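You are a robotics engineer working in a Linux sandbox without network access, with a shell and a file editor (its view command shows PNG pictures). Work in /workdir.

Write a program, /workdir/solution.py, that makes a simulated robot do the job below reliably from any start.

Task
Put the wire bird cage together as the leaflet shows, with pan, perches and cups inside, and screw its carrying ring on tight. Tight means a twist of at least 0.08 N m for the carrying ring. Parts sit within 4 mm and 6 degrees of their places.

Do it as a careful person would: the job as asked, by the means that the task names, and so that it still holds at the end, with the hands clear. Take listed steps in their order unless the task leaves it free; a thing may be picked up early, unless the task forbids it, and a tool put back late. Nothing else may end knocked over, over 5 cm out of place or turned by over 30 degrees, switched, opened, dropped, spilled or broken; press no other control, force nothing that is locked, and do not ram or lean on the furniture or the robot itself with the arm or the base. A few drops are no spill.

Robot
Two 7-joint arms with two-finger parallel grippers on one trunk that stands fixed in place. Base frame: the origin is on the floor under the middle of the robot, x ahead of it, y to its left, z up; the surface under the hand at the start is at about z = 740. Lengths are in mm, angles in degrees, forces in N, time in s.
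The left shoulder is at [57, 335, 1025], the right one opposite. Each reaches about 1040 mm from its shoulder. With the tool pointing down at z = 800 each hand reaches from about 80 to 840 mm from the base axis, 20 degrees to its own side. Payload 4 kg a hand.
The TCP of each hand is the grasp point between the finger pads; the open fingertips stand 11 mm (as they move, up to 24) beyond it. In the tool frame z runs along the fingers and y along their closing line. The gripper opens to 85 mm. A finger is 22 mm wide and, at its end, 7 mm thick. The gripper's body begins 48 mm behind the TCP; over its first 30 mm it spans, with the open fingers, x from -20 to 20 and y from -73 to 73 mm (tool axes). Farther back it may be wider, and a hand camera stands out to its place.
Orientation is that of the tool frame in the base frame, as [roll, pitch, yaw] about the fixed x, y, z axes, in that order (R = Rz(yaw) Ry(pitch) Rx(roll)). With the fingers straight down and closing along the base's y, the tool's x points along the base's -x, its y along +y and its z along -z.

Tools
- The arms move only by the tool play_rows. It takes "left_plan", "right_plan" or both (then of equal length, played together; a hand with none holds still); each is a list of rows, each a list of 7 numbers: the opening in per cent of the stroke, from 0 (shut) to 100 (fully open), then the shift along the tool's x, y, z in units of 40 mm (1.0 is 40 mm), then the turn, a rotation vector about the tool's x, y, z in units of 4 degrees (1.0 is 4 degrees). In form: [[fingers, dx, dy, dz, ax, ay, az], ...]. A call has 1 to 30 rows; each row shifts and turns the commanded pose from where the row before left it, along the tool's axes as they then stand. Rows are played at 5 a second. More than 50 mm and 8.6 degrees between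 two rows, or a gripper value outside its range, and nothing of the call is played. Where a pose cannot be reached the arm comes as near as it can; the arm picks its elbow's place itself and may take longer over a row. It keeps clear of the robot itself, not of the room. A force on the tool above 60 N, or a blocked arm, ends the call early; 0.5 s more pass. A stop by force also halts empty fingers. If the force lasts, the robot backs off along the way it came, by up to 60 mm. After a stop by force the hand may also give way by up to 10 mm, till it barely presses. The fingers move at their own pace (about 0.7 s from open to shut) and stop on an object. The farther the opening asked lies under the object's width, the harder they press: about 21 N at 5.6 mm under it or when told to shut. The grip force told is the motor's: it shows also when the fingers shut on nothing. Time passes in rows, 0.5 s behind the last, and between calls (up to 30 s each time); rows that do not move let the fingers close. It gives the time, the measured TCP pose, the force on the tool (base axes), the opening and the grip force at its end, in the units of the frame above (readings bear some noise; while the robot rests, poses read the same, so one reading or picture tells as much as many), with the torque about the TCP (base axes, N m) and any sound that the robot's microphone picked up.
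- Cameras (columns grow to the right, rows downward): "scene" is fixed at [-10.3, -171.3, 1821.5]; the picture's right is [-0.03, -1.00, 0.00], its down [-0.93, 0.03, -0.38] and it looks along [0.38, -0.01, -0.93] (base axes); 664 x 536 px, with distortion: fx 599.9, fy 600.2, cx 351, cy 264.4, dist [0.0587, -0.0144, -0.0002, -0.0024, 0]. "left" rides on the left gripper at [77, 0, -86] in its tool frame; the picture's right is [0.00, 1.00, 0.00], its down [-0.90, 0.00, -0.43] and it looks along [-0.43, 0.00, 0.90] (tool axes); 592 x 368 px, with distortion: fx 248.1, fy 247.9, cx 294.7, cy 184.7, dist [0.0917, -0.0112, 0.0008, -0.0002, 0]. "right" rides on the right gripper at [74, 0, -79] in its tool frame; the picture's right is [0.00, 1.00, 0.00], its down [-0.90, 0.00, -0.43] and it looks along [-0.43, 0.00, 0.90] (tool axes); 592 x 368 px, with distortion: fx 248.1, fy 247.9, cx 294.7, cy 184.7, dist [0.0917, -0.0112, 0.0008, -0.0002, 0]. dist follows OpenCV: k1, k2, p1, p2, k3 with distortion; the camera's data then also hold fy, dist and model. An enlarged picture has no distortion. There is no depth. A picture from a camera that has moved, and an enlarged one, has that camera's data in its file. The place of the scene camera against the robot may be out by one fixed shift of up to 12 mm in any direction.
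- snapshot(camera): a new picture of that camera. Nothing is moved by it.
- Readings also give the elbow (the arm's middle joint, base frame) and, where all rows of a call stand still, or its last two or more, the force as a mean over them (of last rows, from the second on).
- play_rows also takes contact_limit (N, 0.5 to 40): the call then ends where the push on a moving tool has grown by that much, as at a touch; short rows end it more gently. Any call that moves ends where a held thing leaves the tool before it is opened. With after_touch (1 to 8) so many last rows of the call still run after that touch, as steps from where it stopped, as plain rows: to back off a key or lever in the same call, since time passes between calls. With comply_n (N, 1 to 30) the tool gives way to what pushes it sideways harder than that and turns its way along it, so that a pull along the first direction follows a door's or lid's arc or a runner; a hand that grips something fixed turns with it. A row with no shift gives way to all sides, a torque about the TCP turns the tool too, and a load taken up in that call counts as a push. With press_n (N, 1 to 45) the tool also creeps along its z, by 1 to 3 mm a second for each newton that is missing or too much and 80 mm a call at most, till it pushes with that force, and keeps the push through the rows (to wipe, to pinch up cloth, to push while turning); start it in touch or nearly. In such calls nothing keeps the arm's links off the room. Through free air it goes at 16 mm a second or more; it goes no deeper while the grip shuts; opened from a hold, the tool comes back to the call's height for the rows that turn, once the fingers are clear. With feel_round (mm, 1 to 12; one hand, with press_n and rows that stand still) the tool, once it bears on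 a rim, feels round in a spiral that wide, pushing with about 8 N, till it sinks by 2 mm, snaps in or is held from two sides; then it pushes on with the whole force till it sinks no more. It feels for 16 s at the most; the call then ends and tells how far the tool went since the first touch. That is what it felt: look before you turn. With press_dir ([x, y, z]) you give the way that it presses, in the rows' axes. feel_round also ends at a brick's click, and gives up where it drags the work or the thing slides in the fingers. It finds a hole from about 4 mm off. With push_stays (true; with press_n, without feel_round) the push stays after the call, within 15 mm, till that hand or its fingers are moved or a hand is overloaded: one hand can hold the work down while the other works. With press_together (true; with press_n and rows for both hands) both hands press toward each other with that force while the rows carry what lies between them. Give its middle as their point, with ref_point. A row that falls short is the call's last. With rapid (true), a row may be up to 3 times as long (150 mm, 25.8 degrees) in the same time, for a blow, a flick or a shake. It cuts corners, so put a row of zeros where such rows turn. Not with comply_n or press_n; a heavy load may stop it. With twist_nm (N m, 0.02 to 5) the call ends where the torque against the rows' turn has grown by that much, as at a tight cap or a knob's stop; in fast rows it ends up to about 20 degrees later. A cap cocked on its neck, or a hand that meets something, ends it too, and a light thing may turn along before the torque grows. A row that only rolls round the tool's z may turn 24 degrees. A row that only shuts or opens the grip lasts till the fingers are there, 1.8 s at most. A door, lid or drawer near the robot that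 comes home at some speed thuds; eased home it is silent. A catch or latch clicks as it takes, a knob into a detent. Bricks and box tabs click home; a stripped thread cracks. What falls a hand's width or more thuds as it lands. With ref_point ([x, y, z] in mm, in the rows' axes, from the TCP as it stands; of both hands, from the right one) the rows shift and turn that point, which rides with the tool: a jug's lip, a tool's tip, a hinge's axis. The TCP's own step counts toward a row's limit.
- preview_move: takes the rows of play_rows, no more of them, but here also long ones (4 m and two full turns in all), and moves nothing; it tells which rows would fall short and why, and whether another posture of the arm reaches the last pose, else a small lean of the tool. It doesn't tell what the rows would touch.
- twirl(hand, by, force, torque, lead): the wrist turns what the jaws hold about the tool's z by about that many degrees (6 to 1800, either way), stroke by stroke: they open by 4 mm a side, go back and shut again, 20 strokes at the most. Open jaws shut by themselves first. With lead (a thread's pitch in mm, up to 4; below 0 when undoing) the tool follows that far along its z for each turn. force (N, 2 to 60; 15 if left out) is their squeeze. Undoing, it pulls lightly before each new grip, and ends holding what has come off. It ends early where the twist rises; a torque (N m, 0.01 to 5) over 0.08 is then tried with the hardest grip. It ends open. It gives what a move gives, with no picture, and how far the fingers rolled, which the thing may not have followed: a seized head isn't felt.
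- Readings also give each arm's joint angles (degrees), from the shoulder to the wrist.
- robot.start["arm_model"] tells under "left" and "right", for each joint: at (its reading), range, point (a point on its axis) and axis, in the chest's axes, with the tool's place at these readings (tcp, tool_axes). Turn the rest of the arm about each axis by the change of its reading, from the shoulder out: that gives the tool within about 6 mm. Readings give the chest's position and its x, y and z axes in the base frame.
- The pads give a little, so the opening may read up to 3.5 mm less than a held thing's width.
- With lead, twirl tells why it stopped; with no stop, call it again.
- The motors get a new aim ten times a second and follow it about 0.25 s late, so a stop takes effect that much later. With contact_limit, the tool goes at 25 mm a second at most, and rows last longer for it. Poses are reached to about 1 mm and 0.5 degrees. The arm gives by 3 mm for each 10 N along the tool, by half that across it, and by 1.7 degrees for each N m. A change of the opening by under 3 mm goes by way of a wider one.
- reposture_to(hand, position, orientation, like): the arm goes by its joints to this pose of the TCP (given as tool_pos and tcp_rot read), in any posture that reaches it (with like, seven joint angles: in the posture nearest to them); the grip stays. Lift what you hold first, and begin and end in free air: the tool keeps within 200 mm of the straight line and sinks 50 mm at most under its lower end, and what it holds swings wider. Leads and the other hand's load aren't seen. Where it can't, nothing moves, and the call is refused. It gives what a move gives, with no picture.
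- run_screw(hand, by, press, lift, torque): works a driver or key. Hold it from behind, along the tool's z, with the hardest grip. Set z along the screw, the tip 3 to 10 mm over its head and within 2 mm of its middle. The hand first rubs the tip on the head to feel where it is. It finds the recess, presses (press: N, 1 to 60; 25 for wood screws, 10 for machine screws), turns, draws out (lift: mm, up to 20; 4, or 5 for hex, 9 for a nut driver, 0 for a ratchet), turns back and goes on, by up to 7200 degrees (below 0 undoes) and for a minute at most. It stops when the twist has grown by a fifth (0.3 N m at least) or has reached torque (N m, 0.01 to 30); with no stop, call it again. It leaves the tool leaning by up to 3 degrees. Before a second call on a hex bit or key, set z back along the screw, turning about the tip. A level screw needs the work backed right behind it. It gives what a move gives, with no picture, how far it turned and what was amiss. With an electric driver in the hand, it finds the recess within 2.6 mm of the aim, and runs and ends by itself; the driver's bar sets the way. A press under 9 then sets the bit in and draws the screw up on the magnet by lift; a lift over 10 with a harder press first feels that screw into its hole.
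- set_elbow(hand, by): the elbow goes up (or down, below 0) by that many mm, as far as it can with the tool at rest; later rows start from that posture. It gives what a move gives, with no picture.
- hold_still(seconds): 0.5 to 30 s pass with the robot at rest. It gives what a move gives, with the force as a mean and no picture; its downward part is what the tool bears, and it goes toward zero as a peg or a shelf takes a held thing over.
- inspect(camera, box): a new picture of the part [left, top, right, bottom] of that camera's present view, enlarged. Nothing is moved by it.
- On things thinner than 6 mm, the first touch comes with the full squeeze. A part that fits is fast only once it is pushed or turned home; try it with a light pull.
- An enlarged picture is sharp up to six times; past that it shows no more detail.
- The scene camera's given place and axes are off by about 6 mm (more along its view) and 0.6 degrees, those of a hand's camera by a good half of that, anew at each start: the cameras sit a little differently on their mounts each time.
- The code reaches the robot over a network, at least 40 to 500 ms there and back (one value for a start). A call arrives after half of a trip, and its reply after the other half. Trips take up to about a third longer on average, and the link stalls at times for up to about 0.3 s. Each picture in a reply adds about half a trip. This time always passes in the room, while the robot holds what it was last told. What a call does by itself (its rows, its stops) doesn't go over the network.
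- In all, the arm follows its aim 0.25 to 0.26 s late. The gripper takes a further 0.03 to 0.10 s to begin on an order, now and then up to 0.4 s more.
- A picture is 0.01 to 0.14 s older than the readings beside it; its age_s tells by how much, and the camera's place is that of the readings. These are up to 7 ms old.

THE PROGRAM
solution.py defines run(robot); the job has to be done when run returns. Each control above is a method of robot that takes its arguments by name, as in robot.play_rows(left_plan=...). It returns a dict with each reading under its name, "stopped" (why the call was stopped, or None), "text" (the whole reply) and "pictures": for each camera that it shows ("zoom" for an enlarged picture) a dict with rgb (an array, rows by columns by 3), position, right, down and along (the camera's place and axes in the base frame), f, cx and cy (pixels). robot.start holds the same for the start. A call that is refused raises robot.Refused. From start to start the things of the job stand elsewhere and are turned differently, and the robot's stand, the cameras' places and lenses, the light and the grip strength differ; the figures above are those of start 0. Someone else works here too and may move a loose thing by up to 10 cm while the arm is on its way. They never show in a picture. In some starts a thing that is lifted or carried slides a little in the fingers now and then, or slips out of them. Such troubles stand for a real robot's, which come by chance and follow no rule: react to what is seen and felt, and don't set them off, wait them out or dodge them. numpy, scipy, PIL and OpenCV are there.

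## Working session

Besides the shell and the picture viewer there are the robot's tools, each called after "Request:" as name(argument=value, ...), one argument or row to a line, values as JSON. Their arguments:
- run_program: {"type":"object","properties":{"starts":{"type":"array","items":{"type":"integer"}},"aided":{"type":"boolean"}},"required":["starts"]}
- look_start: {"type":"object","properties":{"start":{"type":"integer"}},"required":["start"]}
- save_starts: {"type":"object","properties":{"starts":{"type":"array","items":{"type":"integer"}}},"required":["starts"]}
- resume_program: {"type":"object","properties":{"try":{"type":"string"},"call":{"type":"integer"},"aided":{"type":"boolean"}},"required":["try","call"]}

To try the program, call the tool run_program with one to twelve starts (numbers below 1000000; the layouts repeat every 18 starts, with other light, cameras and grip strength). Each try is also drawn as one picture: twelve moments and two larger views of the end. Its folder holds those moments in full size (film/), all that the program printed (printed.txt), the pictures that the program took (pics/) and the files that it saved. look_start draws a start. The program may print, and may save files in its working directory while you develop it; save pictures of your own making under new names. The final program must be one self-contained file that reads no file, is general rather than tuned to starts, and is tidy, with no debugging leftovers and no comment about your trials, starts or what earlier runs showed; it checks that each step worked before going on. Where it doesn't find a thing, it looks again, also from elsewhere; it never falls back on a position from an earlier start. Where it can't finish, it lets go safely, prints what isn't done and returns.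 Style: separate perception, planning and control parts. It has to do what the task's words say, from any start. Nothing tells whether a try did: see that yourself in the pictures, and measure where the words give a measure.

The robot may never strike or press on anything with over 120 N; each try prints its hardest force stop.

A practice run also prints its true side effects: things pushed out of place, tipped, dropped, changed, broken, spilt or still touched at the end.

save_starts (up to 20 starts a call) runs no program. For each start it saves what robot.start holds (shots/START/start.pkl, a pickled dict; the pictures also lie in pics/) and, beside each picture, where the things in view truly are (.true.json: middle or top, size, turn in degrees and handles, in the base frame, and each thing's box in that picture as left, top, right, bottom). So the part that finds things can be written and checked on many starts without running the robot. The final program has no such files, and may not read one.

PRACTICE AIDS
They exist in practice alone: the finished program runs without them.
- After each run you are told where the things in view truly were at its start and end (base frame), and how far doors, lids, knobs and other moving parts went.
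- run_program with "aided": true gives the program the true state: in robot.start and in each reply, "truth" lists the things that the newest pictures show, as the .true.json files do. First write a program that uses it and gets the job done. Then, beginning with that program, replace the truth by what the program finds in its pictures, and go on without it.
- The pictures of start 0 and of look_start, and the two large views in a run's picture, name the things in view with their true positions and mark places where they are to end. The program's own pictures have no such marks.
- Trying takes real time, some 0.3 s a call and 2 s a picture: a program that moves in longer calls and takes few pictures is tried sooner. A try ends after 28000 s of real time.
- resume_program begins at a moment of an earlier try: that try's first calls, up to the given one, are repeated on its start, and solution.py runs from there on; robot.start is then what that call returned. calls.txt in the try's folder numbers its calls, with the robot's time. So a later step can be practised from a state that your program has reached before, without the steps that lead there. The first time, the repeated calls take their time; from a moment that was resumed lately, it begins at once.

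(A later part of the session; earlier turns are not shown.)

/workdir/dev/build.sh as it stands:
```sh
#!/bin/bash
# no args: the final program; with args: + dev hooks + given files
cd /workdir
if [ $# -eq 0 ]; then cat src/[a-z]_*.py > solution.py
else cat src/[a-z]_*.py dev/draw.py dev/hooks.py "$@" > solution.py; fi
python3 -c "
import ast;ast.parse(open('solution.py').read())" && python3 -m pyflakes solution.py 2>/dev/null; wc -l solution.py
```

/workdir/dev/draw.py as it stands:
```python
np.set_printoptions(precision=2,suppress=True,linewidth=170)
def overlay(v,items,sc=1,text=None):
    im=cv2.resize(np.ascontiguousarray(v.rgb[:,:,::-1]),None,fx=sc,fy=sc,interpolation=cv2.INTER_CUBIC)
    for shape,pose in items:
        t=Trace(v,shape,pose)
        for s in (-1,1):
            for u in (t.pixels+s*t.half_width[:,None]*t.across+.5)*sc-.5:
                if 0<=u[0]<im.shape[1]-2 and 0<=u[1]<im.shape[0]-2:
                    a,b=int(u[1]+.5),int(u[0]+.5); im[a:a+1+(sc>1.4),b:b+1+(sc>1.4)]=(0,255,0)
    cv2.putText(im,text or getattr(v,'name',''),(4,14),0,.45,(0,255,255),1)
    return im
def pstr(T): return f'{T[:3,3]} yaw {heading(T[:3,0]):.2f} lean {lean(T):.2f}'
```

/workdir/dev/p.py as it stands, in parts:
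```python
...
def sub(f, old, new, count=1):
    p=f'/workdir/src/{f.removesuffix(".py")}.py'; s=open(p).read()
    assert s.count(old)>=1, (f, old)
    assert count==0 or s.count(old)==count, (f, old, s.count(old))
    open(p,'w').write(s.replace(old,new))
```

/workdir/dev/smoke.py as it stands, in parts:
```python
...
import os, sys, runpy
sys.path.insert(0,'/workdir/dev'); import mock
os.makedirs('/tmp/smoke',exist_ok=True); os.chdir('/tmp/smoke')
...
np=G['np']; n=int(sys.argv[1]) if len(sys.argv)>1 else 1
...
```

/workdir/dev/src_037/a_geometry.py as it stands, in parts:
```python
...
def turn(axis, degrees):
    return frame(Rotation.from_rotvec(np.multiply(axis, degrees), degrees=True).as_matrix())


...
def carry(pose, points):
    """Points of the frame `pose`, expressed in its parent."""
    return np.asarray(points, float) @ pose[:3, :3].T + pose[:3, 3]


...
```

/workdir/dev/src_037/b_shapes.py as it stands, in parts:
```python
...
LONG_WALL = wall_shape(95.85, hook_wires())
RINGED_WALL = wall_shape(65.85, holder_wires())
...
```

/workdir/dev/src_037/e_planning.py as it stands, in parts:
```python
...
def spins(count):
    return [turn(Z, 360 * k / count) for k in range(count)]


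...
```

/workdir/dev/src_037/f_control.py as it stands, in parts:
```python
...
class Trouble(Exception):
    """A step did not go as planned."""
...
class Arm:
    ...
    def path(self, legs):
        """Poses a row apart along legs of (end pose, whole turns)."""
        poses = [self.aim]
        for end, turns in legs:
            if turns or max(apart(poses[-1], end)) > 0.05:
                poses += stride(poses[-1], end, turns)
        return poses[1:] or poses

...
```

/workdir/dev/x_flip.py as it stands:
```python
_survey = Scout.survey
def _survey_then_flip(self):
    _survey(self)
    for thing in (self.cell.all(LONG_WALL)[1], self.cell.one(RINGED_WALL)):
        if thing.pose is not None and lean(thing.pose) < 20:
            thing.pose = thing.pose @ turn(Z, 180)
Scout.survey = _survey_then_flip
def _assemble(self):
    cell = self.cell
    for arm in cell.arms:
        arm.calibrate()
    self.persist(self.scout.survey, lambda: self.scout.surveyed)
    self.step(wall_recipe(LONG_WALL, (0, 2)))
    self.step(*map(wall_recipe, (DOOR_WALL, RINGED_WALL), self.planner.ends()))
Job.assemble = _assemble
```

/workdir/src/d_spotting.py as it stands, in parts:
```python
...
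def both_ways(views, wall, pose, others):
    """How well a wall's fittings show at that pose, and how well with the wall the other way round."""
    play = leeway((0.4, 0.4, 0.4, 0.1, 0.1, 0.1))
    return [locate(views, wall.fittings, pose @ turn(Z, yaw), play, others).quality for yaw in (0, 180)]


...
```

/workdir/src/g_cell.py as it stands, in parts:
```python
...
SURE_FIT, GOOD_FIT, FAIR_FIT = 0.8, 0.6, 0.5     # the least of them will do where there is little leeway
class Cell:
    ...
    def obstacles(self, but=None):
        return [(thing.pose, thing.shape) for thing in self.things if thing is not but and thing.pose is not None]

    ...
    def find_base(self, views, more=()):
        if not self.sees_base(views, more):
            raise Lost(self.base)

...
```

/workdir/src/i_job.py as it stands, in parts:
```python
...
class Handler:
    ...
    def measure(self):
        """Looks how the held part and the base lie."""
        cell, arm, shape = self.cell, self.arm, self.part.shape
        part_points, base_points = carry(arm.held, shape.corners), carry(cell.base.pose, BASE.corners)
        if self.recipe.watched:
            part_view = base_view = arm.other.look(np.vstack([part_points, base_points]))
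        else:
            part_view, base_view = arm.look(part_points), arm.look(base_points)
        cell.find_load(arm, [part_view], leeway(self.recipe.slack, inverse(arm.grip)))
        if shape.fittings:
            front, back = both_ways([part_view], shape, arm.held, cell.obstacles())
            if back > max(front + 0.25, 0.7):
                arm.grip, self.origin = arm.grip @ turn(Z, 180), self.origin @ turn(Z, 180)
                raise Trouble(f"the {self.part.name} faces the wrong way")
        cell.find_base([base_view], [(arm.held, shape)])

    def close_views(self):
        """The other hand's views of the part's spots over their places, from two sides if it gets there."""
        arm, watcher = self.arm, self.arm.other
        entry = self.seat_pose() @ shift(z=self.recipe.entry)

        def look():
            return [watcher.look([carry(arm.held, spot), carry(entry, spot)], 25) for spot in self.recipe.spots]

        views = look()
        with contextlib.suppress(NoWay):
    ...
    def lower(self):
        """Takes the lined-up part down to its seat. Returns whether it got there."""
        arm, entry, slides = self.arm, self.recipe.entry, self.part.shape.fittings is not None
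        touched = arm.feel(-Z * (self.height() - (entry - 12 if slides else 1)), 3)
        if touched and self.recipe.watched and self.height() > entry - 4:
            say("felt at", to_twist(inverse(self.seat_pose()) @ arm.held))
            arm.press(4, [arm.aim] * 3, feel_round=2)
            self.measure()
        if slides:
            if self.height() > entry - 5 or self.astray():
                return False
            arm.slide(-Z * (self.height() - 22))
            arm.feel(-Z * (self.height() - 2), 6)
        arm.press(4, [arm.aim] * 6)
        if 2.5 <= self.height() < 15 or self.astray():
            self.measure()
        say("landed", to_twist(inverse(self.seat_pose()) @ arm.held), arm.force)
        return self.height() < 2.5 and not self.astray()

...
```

```bash
cd /workdir; python3 - << 'PYEOF'
import sys
sys.path.insert(0,'/workdir/dev')
from p import sub
sub('i_job.py','''        if shape.fittings:
            front, back = both_ways([part_view], shape, arm.held, cell.obstacles())
            if back > max(front + 0.25, 0.7):
                arm.grip, self.origin = arm.grip @ turn(Z, 180), self.origin @ turn(Z, 180)
                raise Trouble(f"the {self.part.name} faces the wrong way")
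        cell.find_base([base_view], [(arm.held, shape)])
''','''        cell.find_base([base_view], [(arm.held, shape)])

    def check_facing(self):
        """Makes sure that the held wall's hooks or rings are on its inner side."""
        arm, shape = self.arm, self.part.shape
        view = arm.other.look(np.vstack([carry(arm.held @ spin, shape.fittings.corners) for spin in spins(2)]), 5)
        front, back = both_ways([view], shape, arm.held, self.cell.obstacles())
        if back > max(front + 0.15, GOOD_FIT):
            arm.grip, self.origin = arm.grip @ turn(Z, 180), self.origin @ turn(Z, 180)
            raise Trouble(f"the {self.part.name} faces the wrong way")
''')
sub('i_job.py','''            self.measure()
            if recipe.watched:
''','''            self.measure()
            if attempt == 0 and part.shape in (LONG_WALL, RINGED_WALL):
                self.check_facing()
            if recipe.watched:
''')
PYEOF
dev/build.sh dev/w.py dev/x_flip.py; python3 dev/smoke.py 1 | tail -3; cat src/e_planning.py
```

```text
2392 solution.py
smoke ended 181 calls 237 s
# ----------------------------------------------------------------------------
# Planning: what an arm reaches, and free ways for a hand
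# ----------------------------------------------------------------------------

DOWN = frame(np.diag([-1.0, 1.0, -1.0]))
LINK_RADIUS = 50.0
MARGIN, LIFT = 20, 45


class Reach:
    """An arm seen as shoulder, elbow and wrist."""

    def __init__(self, model, chest):
        points = carry(chest, model["point"])
        self.shoulder = points[1]
        self.upper, self.fore = np.linalg.norm(points[3] - points[1]), np.linalg.norm(points[5] - points[3])
        self.hand = np.linalg.norm(carry(chest, model["tcp"]) - points[5])
        tool = chest[:3, :3] @ np.array(model["tool_axes"]).T
        self.roll_sign = np.sign(tool[:, 2] @ chest[:3, :3] @ model["axis"][6])
        self.roll_zero = model["at"][6] + self.roll_sign * heading((points[5] - points[3]) @ tool)
        self.most_bend, self.most_roll = model["range"][5][1], model["range"][6][1]

    def joints(self, pose, raised=Z):
        """The elbow and the wrist, with the elbow swung toward `raised`."""
        wrist = carry(pose, [0, 0, -self.hand])
        span = np.linalg.norm(wrist - self.shoulder)
        line = (wrist - self.shoulder) / span
        along = min((self.upper ** 2 - self.fore ** 2 + span ** 2) / (2 * span), self.upper)
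        aside = unit(raised - line * (raised @ line)) * np.sqrt(self.upper ** 2 - along ** 2)
        return self.shoulder + along * line + aside, wrist

    def roll(self, pose, raised=Z):
        """The angle of the last joint."""
        elbow, wrist = self.joints(pose, raised)
        return wrapped(self.roll_zero - self.roll_sign * heading((wrist - elbow) @ pose[:3, :3]))

    def excess(self, pose):
        """How near a pose is to each of the arm's limits: 0 while it is easy and 1 at the limit."""
        elbow, wrist = self.joints(pose)
        span, full = np.linalg.norm(wrist - self.shoulder), self.upper + self.fore
        bend = angle_between(wrist - elbow, pose[:3, 2])
        return np.maximum([(span - 0.85 * full) / (0.125 * full), (0.48 * full - span) / (0.13 * full),
                           (bend - self.most_bend + 22) / 18, (35 - bend) / 23, (230 - wrist[0]) / 150], 0)

    def strain(self, pose):
        """0 for an easy pose, about 1 near a joint's limit and infinite beyond."""
        excess = self.excess(pose)
        return np.inf if excess.max() > 1 else (excess ** 2).sum()

    def effort(self, pose):
        """The strain, and more with the last joint near its end, the upper arm upright or the wrist by the other arm."""
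        elbow, wrist = self.joints(pose)
        forward = 90 - angle_between(elbow - self.shoulder, (wrist - self.shoulder) * (1, 1, 0))
        beside = np.linalg.norm((wrist - self.shoulder * (1, -1, 1) - 90 * X)[:2])
        excess = [(abs(self.roll(pose)) - 135) / 30, (12 - forward) / 40, (210 - beside) / 45]
        return self.strain(pose) + np.maximum(excess, 0).sum()


def between(start, end, shares, whole_turns=0):
    """Poses on the way: the tool's axis swings straight over while the tool rolls about it."""
    swing = unit(np.cross(start[:3, 2], end[:3, 2])) * angle_between(start[:3, 2], end[:3, 2])
    roll = heading(end[:3, 0] @ (turn(swing, 1) @ start)[:3, :3]) + 360 * whole_turns
    return [frame((turn(swing, share) @ start @ turn(Z, roll * share))[:3, :3],
                  start[:3, 3] + share * (end[:3, 3] - start[:3, 3])) for share in shares]


def stride(start, end, whole_turns=0, step=45.0, angle=8.0):
    """Poses a row apart from `start` to `end`, setting off and arriving gently."""
    distance, turned = apart(start, between(start, end, [0.05], whole_turns)[0])
    rows = 20 * max(distance / step, turned / angle)
    for count in itertools.count(1):
        ramp = np.arange(1.0, count + 1)
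        lengths = np.minimum(np.minimum(ramp, ramp[::-1]) ** 1.5 / 5, 1)
        if lengths.sum() >= rows:
            return between(start, end, np.cumsum(lengths) / lengths.sum(), whole_turns)


def limb(start, end):
    """An arm's link as an obstacle."""
    along = unit(end - start)
    across = unit(np.cross(along, Z + 0.01 * Y))
    return (frame(np.c_[across, np.cross(along, across), along], start),
            Shape(boxes=[centred(LINK_RADIUS, LINK_RADIUS, (0, np.linalg.norm(end - start)))]))


def clearance(points, obstacles, table, enough=60.0):
    """The least distance, up to `enough`, from points to the table and to (pose, shape) obstacles."""
    least = min(points[:, 2].min() - table, enough)
    for pose, shape in obstacles:
        local = carry(inverse(pose), points)
        near = np.all((local > shape.low - enough) & (local < shape.high + enough), axis=1)
        if near.any():
            least = min(least, shape.distance(local[near]))
    return least


class Mover:
    """A hand with its load among obstacles. `skin` holds their outer points in the tool frame."""

    def __init__(self, reach, skin, obstacles, table):
        self.reach, self.skin, self.obstacles, self.table = reach, skin, obstacles, table

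    def room(self, pose):
        forearm = np.linspace(*self.reach.joints(pose), 8)
        return min(clearance(carry(pose, self.skin), self.obstacles, self.table),
                   clearance(forearm, self.obstacles, self.table, 60 + LINK_RADIUS) - LINK_RADIUS)

    def turns(self, start, end, raised, roll):
        """The whole turns that may be added on the way so that the last joint, now at `roll`, stays within its range."""
        def final_roll(turns):
            poses = between(start, end, np.linspace(0, 1, 13), turns)
            rolls = np.unwrap([roll, *(self.reach.roll(pose, raised) for pose in poses)], period=360)
            return abs(rolls[-1]) + 0.1 * abs(rolls[-1] - rolls[0])
        best, second, _ = sorted((0, -1, 1), key=final_roll)
        return [best, second] if final_roll(second) < 250 else [best]

    def escape(self, pose):
        """The nearest pose with the full margin that a straight move reaches from `pose`."""
        ways = sorted(itertools.product((0, -25, 25), (0, -25, 25), (0, 30, 80, 150)), key=np.linalg.norm)
        poses = (shift(*way) @ pose for way in ways)
        return next((end for end in poses if self.room(end) > MARGIN and self.passes(pose, end, 0)), pose)

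    def stopovers(self, pose):
        """Free poses near `pose`, above it and nearer to the arm's easy reach."""
        pose = self.escape(pose)
        easy = self.reach.shoulder + (330, -np.sign(self.reach.shoulder[1]) * 100, 0)
        inward = unit((easy - pose[:3, 3]) * (1, 1, 0))
        poses = (shift(*(inward * back + Z * rise)) @ pose
                 for rise, back in itertools.product((0, 30, 70, 130, 200, 280), (0, 60, 140, 240)))
        most_roll = max(abs(self.reach.roll(pose)) + 5, 160)
        return [pose for pose in poses if np.isfinite(self.reach.strain(pose))
                and abs(self.reach.roll(pose)) < most_roll and self.room(pose) > MARGIN]

    def passes(self, start, end, turns):
        """Whether a leg stays in reach and keeps its margin, which may be less near a tight end."""
        poses, bounds = stride(start, end, turns, 30, 10), np.maximum(self.reach.excess(start) + 0.05, 1)
        if any((self.reach.excess(pose) > bounds).any() for pose in poses):
            return False
        ends = [(pose[:3, 3], self.room(pose) - 1.5) for pose in (start, end)]
        return all(self.room(pose) > min(MARGIN, *(room + 0.1 * np.linalg.norm(pose[:3, 3] - at) for at, room in ends))
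                   for pose in poses[::2] + poses[1::2])

    def way(self, start, goal, turns):
        """Legs (end pose, whole turns) of the quickest free way from `start` to `goal`, or None."""
        if self.passes(start, goal, turns):
            return [(goal, turns)]
        outward, inward = [start, *self.stopovers(start)], [*self.stopovers(goal), goal]
        poses = outward + inward
        places, late = np.array([pose[:3, 3] for pose in poses]), np.arange(len(poses)) >= len(outward)
        turning = len(stride(start, frame(goal[:3, :3], start[:3, 3]), turns))
        lengths = np.linalg.norm(places[:, None] - places, axis=-1) / 45
        costs = 3 + 0.3 * lengths + np.maximum(lengths, turning * (late[:, None] != late))
        costs[late[:, None] & ~late] = 0
        free = {}
        while len(free) < 400:
            previous = dijkstra(costs, indices=0, return_predecessors=True)[1]
            if previous[-1] < 0:
                break
            path = [len(poses) - 1]
            while path[0]:
                path.insert(0, previous[path[0]])
            legs = [(a, b, turns * int(late[a] != late[b])) for a, b in zip(path, path[1:])]
            for a, b, leg_turns in legs:
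                if (a, b) not in free:
                    free[a, b] = self.passes(poses[a], poses[b], leg_turns)
                costs[a, b] *= free[a, b]
            if all(free[a, b] for a, b, _ in legs):
                return [(poses[b], leg_turns) for _, b, leg_turns in legs]
        return None


def gaze(mount, target, bearing, elevation, distance):
    """The tool pose whose camera looks at `target` from that direction, with the fingers above its line of sight."""
    outward = shift(*target) @ turn(Z, bearing) @ turn(Y, -elevation) @ shift(distance)
    return outward @ frame(np.c_[-Y, Z, -X]) @ inverse(mount)


# ----------------------------------------------------------------------------
# Planning: how each kind of part is held and set in
# ----------------------------------------------------------------------------

ROOF_SEAT = shift(z=POST_TOP - 8)

# The middle of a hook and of a holder, its width, and how far the fingertips go past that middle.
FITTING_PINCH = {LONG_WALL: ((HOOK_X, HOOK_Y, PERCH_Z - 3), 16, 6.5), RINGED_WALL: ((HOLDER_X, HOLDER_Y, HOLDER_Z), 36, 12)}


@dataclass(eq=False)
class Grip:
    """A way of holding a part."""
    pose: np.ndarray        # of the tool, in the part's frame
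    width: float            # of the part between the fingers
    opening: float          # of the fingers on their way to and from the part
    price: float = 0.0
    aside: float = 0.0      # how far the hand steps aside so as not to see the part edge-on
    aloft: bool = False     # whether the part can leave it only for the other hand


@dataclass(eq=False)
class Recipe:
    """Poses are in the part's frame, seats in the base's."""
    shape: Shape
    places: list = ()       # for each place in the cage, the seats that fill it
    stances: list = ()      # turns that leave the part looking the same
    grips: list = ()        # those that set it in
    entry: float = 0.0      # height over the seat at which the cage begins to guide the part
    spots: list = ()        # the points that have to be lined up
    slack: tuple = ()       # how the part may sit askew in the fingers
    play: float = 1.0       # how closely it has to be lined up
    watched: bool = False   # whether the other hand's camera has to guide it
    holds: list = ()        # the grips that take it from where none of the others can
    peek: float = 0.0       # how far the hand draws back over the cage to see the part's end against the pan
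    release: float = 20.0   # how far the fingers open inside the cage


def spins(count):
    return [turn(Z, 360 * k / count) for k in range(count)]


def pinch(point, width, depth, *turns):
    """The tool pose whose fingertips reach `depth` past a point: from above, unless it is turned."""
    return np.linalg.multi_dot([shift(*point), *turns, DOWN, shift(z=depth - fingertip(width))])


def wall_seat(quarter):
    return turn(Z, 90 * quarter) @ shift(0, -WALL_AT[1 - quarter % 2], FLOOR_Z)


def base_recipe():
    """The base is held only to be dragged, by the top of a post."""
    holds = [Grip(pinch((*np.multiply(WALL_AT, sides), POST_TOP), POST_WIDTH, 25, spin), POST_WIDTH, 44)
             for sides in itertools.product((-1, 1), repeat=2) for spin in spins(4)]
    return Recipe(BASE, holds=holds)


def wall_recipe(shape, quarters):
    """A wall is held by its top. One hand may take it for the other by a corner, by three bars or by a fitting."""
    half, span, top = shape.high[0] - WIRE, 2 * (BAR_PITCH + BAR), WALL_HEIGHT - 6
    grips = [Grip(pinch((0, 0, top), 2.8, 15.3, flip, turn(Y, tilt)), 2.8, 28, tilt / 100, 55)
             for flip in spins(2) for tilt in (0, 15, 30, 45)]
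    holds = [Grip(pinch(carry(flip, (half - 4, 0, top)), 2.8, 15.3, flip, turn(Y, tilt)), 2.8, 28, 0, 55, True)
             for flip in spins(2) for tilt in (45, 60)]
    holds += [Grip(pinch((0, 0, 80), span, 6.5, turn(X, side), turn(Z, yaw)), span, span + 5, 1, aloft=True)
              for side in (-90, 90) for yaw in (-90, 90)]
    if shape is not DOOR_WALL:
        (x, y, z), width, depth = FITTING_PINCH[shape]
        holds += [Grip(pinch((side * x, y, z), width, depth, turn(X, -90), turn(Z, yaw), turn(Y, tilt)), width, width + 10,
                       1 + abs(tilt) / 100, aloft=True) for side in (-1, 1) for yaw in (-90, 90) for tilt in (-30, 0, 30)]
    return Recipe(shape, [[wall_seat(quarter)] for quarter in quarters], [SAME], grips, POST_TOP - FLOOR_Z,
                  [(-half, 0, 0), (half, 0, 0)], (2.5, 2, 2.5, 1.5, 2, 0.7), 0.75, True, holds)


def cup_recipe(ringed_seat):
    """A cup is held by its band; one that lies or stands far off is first set down with a slanted grip."""
    places = [[ringed_seat @ shift(x, HOLDER_Y, HOLDER_Z + 1 - CUP_STEP) @ turn(Z, yaw) for yaw in (90, -90)]
              for x in (-HOLDER_X, HOLDER_X)]
    band, width = (0, 0, (CUP_STEP + CUP_HEIGHT) / 2), 2 * CUP_RADIUS
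    holds = [Grip(pinch(band, width, 6, turn(Y, tilt)), width, 56, abs(tilt) / 100) for tilt in (-45, -30, 0, 30, 45, 60)]
    return Recipe(CUP, places, spins(24), [Grip(pinch(band, width, 4), width, 56)], CUP_STEP, [(0, 0, 0)],
                  (2, 0.7, 2, 1, 3, 0), 0.9, holds=holds, release=6)


def pan_recipe():
    grips = [Grip(pinch((0, PAN_HALF[1] - 0.5, PAN_HEIGHT), 2.5, 13, flip) @ shift(-20), 2.5, 28) for flip in spins(2)]
    return Recipe(PAN, [[shift(z=FLOOR_Z) @ spin for spin in spins(2)]], spins(2), grips, 6,
                  [(-75, -45, PAN_HEIGHT), (75, -45, PAN_HEIGHT)], (2, 2, 2, 2.5, 2, 1), 0.9, True, release=6)


def perch_recipe():
    places = [[shift(x, 0, FLOOR_Z + PERCH_Z) @ spin @ LYING for spin in spins(2)] for x in (-HOOK_X, HOOK_X)]
    grips = [Grip(pinch((0, 0, 0), 10, depth, inverse(LYING), turn(Z, 90)), 10, 28, price)
             for depth, price in ((12.4, 0), (4, 2))]
    stances = [turn(Z, roll) @ turn(Y, flip) for roll in (0, -8, 8, -20, 20, -35, 35) for flip in (0, 180)]
    return Recipe(PERCH, places, stances, grips, POST_TOP - FLOOR_Z - PERCH_Z + 5,
                  [(0, 0, -67), (0, 0, 67)], (2, 0.7, 2, 0.1, 2.5, 0.7), 0.9, peek=28)


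def roof_recipe():
    grips = [Grip(pinch((0, 0, HUB_TOP), 2 * HUB_RADIUS, 17, spin), 2 * HUB_RADIUS, 50) for spin in spins(12)]
    return Recipe(ROOF, [[ROOF_SEAT @ spin for spin in spins(2)]], spins(2), grips, 8,
                  [(-105, -75, 0), (105, 75, 0), (-105, 75, 0), (105, -75, 0)], (2, 0.7, 2, 1, 2, 2), 0.7, True)


def ring_recipe():
    """The ring is held by its loop; one that lies is first taken by its nut or slantwise."""
    centre, wire, nut = (0, 0, LOOP_Z), 4.4, 2 * NUT_RADIUS
    holds = [Grip(pinch((0, 0, 0.5), nut, 5, spin, turn(Y, 90), flip), nut, 44, 1, aloft=True)
             for spin in spins(4)[:2] for flip in spins(2)]
    holds += [Grip(pinch(centre, wire, 7, turn(Y, tilt)), wire, 36, abs(tilt) / 100) for tilt in (-45, -30, 0, 30, 45, 55)]
    return Recipe(RING, [[ROOF_SEAT @ shift(z=HUB_TOP) @ spin for spin in spins(24)]], spins(2),
                  [Grip(pinch(centre, wire, 14.5), wire, 36)], STUD_TOP - HUB_TOP, [(0, 0, 0)],
                  (2, 1.5, 2, 0.7, 3, 0.5), 0.7, holds=holds)
```

Request:
run_program(
  starts=[155,157,158,159],
)

```text
start 155: the program ran to its end; ended at 466 s after 243 calls; force stops 0; side effects: none; picture: runs/039_start155/film.png
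truly, at the start (base frame, mm): cage base middle [481.0, -165.0, 818.0], turned 32.0 degrees; tin pan middle [439.0, -465.0, 758.0], turned -84.0 degrees; cage roof middle [612.0, -457.0, 791.0], turned -84.0 degrees; long cage wall middle [660.0, 167.0, 819.0], turned -90.0 degrees; long cage wall middle [590.0, 167.0, 819.0], turned -90.0 degrees; ringed cage wall middle [512.0, 166.0, 817.0], turned -90.0 degrees; cage door wall middle [416.0, 165.0, 819.0], turned -90.0 degrees; wooden perch middle [447.0, 59.0, 764.0], turned -90.0 degrees; blue feed cup middle [659.0, -605.0, 765.0], turned -141.0 degrees; wooden perch middle [447.0, 16.0, 764.0], turned -90.0 degrees; blue feed cup middle [446.0, -642.0, 765.0], turned -160.0 degrees; carrying ring middle [384.0, -700.0, 748.0], turned -171.0 degrees; parts board middle [527.0, 131.0, 755.0], turned -90.0 degrees
truly, at the end (base frame, mm): cage base middle [480.0, -165.0, 818.0], turned 32.0 degrees; tin pan middle [439.0, -465.0, 758.0], turned -84.0 degrees; cage roof middle [612.0, -457.0, 791.0], turned -84.0 degrees; long cage wall middle [515.0, -222.0, 824.0], turned 32.0 degrees; long cage wall middle [445.0, -109.0, 824.0], turned -148.0 degrees; ringed cage wall middle [549.0, -124.0, 824.0], turned 122.0 degrees; cage door wall middle [395.0, -218.0, 824.0], turned -58.0 degrees; wooden perch middle [447.0, 59.0, 764.0], turned -90.0 degrees; blue feed cup middle [659.0, -605.0, 765.0], turned -141.0 degrees; wooden perch middle [447.0, 16.0, 764.0], turned -90.0 degrees; blue feed cup middle [446.0, -642.0, 765.0], turned -160.0 degrees; carrying ring middle [384.0, -700.0, 748.0], turned -171.0 degrees; parts board middle [540.0, -489.0, 744.0], turned -84.0 degrees
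Setback: the long wall faces the wrong way.
Setback: the ringed wall faces the wrong way.

start 157: the program ran to its end; ended at 427 s after 216 calls; force stops 0; side effects: none; picture: runs/039_start157/film.png
truly, at the start (base frame, mm): cage base middle [376.0, -190.0, 818.0], turned -179.0 degrees; tin pan middle [294.0, -395.0, 758.0], turned 86.0 degrees; cage roof middle [488.0, -447.0, 791.0], turned -94.0 degrees; long cage wall middle [577.0, 149.0, 819.0], turned -92.0 degrees; long cage wall middle [507.0, 151.0, 819.0], turned -92.0 degrees; ringed cage wall middle [429.0, 153.0, 817.0], turned -92.0 degrees; cage door wall middle [334.0, 156.0, 819.0], turned -92.0 degrees; wooden perch middle [361.0, 48.0, 764.0], turned -92.0 degrees; blue feed cup middle [416.0, -637.0, 757.0], turned 153.0 degrees; wooden perch middle [360.0, 5.0, 764.0], turned -92.0 degrees; blue feed cup middle [655.0, -675.0, 756.0], turned -173.0 degrees; carrying ring middle [292.0, -521.0, 774.0], turned 76.0 degrees; parts board middle [443.0, 118.0, 755.0], turned -92.0 degrees; leaflet middle [759.0, -192.0, 873.0], turned -91.0 degrees; parts board middle [411.0, -467.0, 744.0], turned -94.0 degrees
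truly, at the end (base frame, mm): cage base middle [374.0, -191.0, 818.0], turned 180.0 degrees; tin pan middle [294.0, -395.0, 758.0], turned 86.0 degrees; cage roof middle [488.0, -447.0, 791.0], turned -94.0 degrees; long cage wall middle [375.0, -125.0, 824.0], turned 180.0 degrees; long cage wall middle [374.0, -257.0, 824.0], turned 0.0 degrees; ringed cage wall middle [455.0, -192.0, 824.0], turned 90.0 degrees; cage door wall middle [275.0, -190.0, 824.0], turned -91.0 degrees; wooden perch middle [361.0, 48.0, 764.0], turned -92.0 degrees; blue feed cup middle [416.0, -637.0, 757.0], turned 153.0 degrees; wooden perch middle [360.0, 5.0, 764.0], turned -92.0 degrees; blue feed cup middle [655.0, -675.0, 756.0], turned -173.0 degrees; carrying ring middle [292.0, -521.0, 774.0], turned 76.0 degrees; parts board middle [411.0, -467.0, 744.0], turned -94.0 degrees
Setback: the long wall faces the wrong way.
Setback: the ringed wall faces the wrong way.

start 158: the program ran to its end; ended at 456 s after 215 calls; force stops 0; side effects: none; picture: runs/039_start158/film.png
truly, at the start (base frame, mm): cage base middle [369.0, -164.0, 818.0], turned -23.0 degrees; tin pan middle [322.0, -435.0, 758.0], turned -87.0 degrees; cage roof middle [496.0, -436.0, 791.0], turned -87.0 degrees; long cage wall middle [568.0, 154.0, 819.0], turned -91.0 degrees; long cage wall middle [498.0, 155.0, 819.0], turned -91.0 degrees; ringed cage wall middle [420.0, 157.0, 817.0], turned -91.0 degrees; cage door wall middle [324.0, 158.0, 819.0], turned -91.0 degrees; wooden perch middle [352.0, 51.0, 764.0], turned -91.0 degrees; wooden perch middle [351.0, 8.0, 764.0], turned -91.0 degrees; blue feed cup middle [570.0, -735.0, 756.0], turned 10.0 degrees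; carrying ring middle [559.0, -637.0, 765.0], turned -159.0 degrees; parts board middle [433.0, 121.0, 755.0], turned -91.0 degrees; leaflet middle [757.0, -166.0, 873.0], turned -87.0 degrees
truly, at the end (base frame, mm): cage base middle [369.0, -164.0, 818.0], turned -23.0 degrees; tin pan middle [322.0, -435.0, 758.0], turned -87.0 degrees; cage roof middle [496.0, -436.0, 791.0], turned -87.0 degrees; long cage wall middle [343.0, -225.0, 824.0], turned -23.0 degrees; long cage wall middle [394.0, -103.0, 824.0], turned 157.0 degrees; ringed cage wall middle [443.0, -195.0, 824.0], turned 67.0 degrees; cage door wall middle [277.0, -125.0, 824.0], turned -113.0 degrees; wooden perch middle [352.0, 51.0, 764.0], turned -91.0 degrees; blue feed cup middle [314.0, -699.0, 756.0], turned -143.0 degrees; wooden perch middle [351.0, 8.0, 764.0], turned -91.0 degrees; blue feed cup middle [570.0, -735.0, 756.0], turned 10.0 degrees; carrying ring middle [559.0, -637.0, 765.0], turned -159.0 degrees; parts board middle [422.0, -465.0, 744.0], turned -87.0 degrees
Setback: the long wall faces the wrong way.
Setback: the ringed wall faces the wrong way.

start 159: the program ran to its end; ended at 444 s after 235 calls; force stops 0; side effects: none; picture: runs/039_start159/film.png
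truly, at the start (base frame, mm): cage base middle [443.0, -68.0, 818.0], turned -84.0 degrees; tin pan middle [298.0, -383.0, 758.0], turned -80.0 degrees; cage roof middle [570.0, -447.0, 791.0], turned 153.0 degrees; long cage wall middle [558.0, 271.0, 819.0], turned -91.0 degrees; long cage wall middle [488.0, 272.0, 819.0], turned -91.0 degrees; ringed cage wall middle [410.0, 273.0, 817.0], turned -91.0 degrees; cage door wall middle [314.0, 274.0, 819.0], turned -91.0 degrees; wooden perch middle [343.0, 167.0, 764.0], turned -91.0 degrees; blue feed cup middle [326.0, -619.0, 756.0], turned 80.0 degrees; wooden perch middle [343.0, 124.0, 764.0], turned -91.0 degrees; blue feed cup middle [292.0, -112.0, 756.0], turned 82.0 degrees; carrying ring middle [504.0, -612.0, 765.0], turned -123.0 degrees; parts board middle [424.0, 238.0, 755.0], turned -91.0 degrees; leaflet middle [728.0, -42.0, 873.0], turned -96.0 degrees; parts board middle [425.0, -370.0, 744.0], turned -90.0 degrees
truly, at the end (base frame, mm): cage base middle [444.0, -69.0, 818.0], turned -84.0 degrees; tin pan middle [298.0, -383.0, 758.0], turned -80.0 degrees; cage roof middle [570.0, -447.0, 791.0], turned 153.0 degrees; long cage wall middle [510.0, -63.0, 824.0], turned 96.0 degrees; long cage wall middle [378.0, -76.0, 824.0], turned -84.0 degrees; ringed cage wall middle [452.0, -149.0, 824.0], turned 6.0 degrees; cage door wall middle [434.0, 30.0, 824.0], turned -174.0 degrees; wooden perch middle [343.0, 167.0, 764.0], turned -91.0 degrees; blue feed cup middle [326.0, -619.0, 756.0], turned 80.0 degrees; wooden perch middle [343.0, 124.0, 764.0], turned -91.0 degrees; blue feed cup middle [292.0, -112.0, 756.0], turned 82.0 degrees; carrying ring middle [504.0, -612.0,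 765.0], turned -123.0 degrees; parts board middle [425.0, -370.0, 744.0], turned -90.0 degrees
Setback: the long wall faces the wrong way.
Setback: there is no free way for the left hand.
Setback: there is no free way for the left hand.
Setback: the ringed wall faces the wrong way.
```

```bash
cd /workdir; for s in 155 157 158 159; do echo == $s $(awk '/## thing leaflet/,0' runs/039_start$s/log.txt | grep "fit .* ? " | awk '{print $4}' | paste - - | tr '\t\n' '/ '); done; dev/build.sh dev/w.py
```

```text
== 155 q=0.84/q=0.40 q=0.51/q=0.90 q=0.80/q=0.29 q=0.46/q=0.90 q=0.87/q=0.31
== 157 q=0.48/q=0.85 q=0.86/q=0.44 q=0.89/q=0.54 q=0.56/q=0.98 q=0.99/q=0.32
== 158 q=0.88/q=0.49 q=0.51/q=0.88 q=0.90/q=0.46 q=0.29/q=0.85 q=0.97/q=0.25
== 159 q=0.86/q=0.54 q=0.38/q=0.89 q=0.77/q=0.70 q=0.28/q=0.93 q=0.86/q=0.43
2377 solution.py
```

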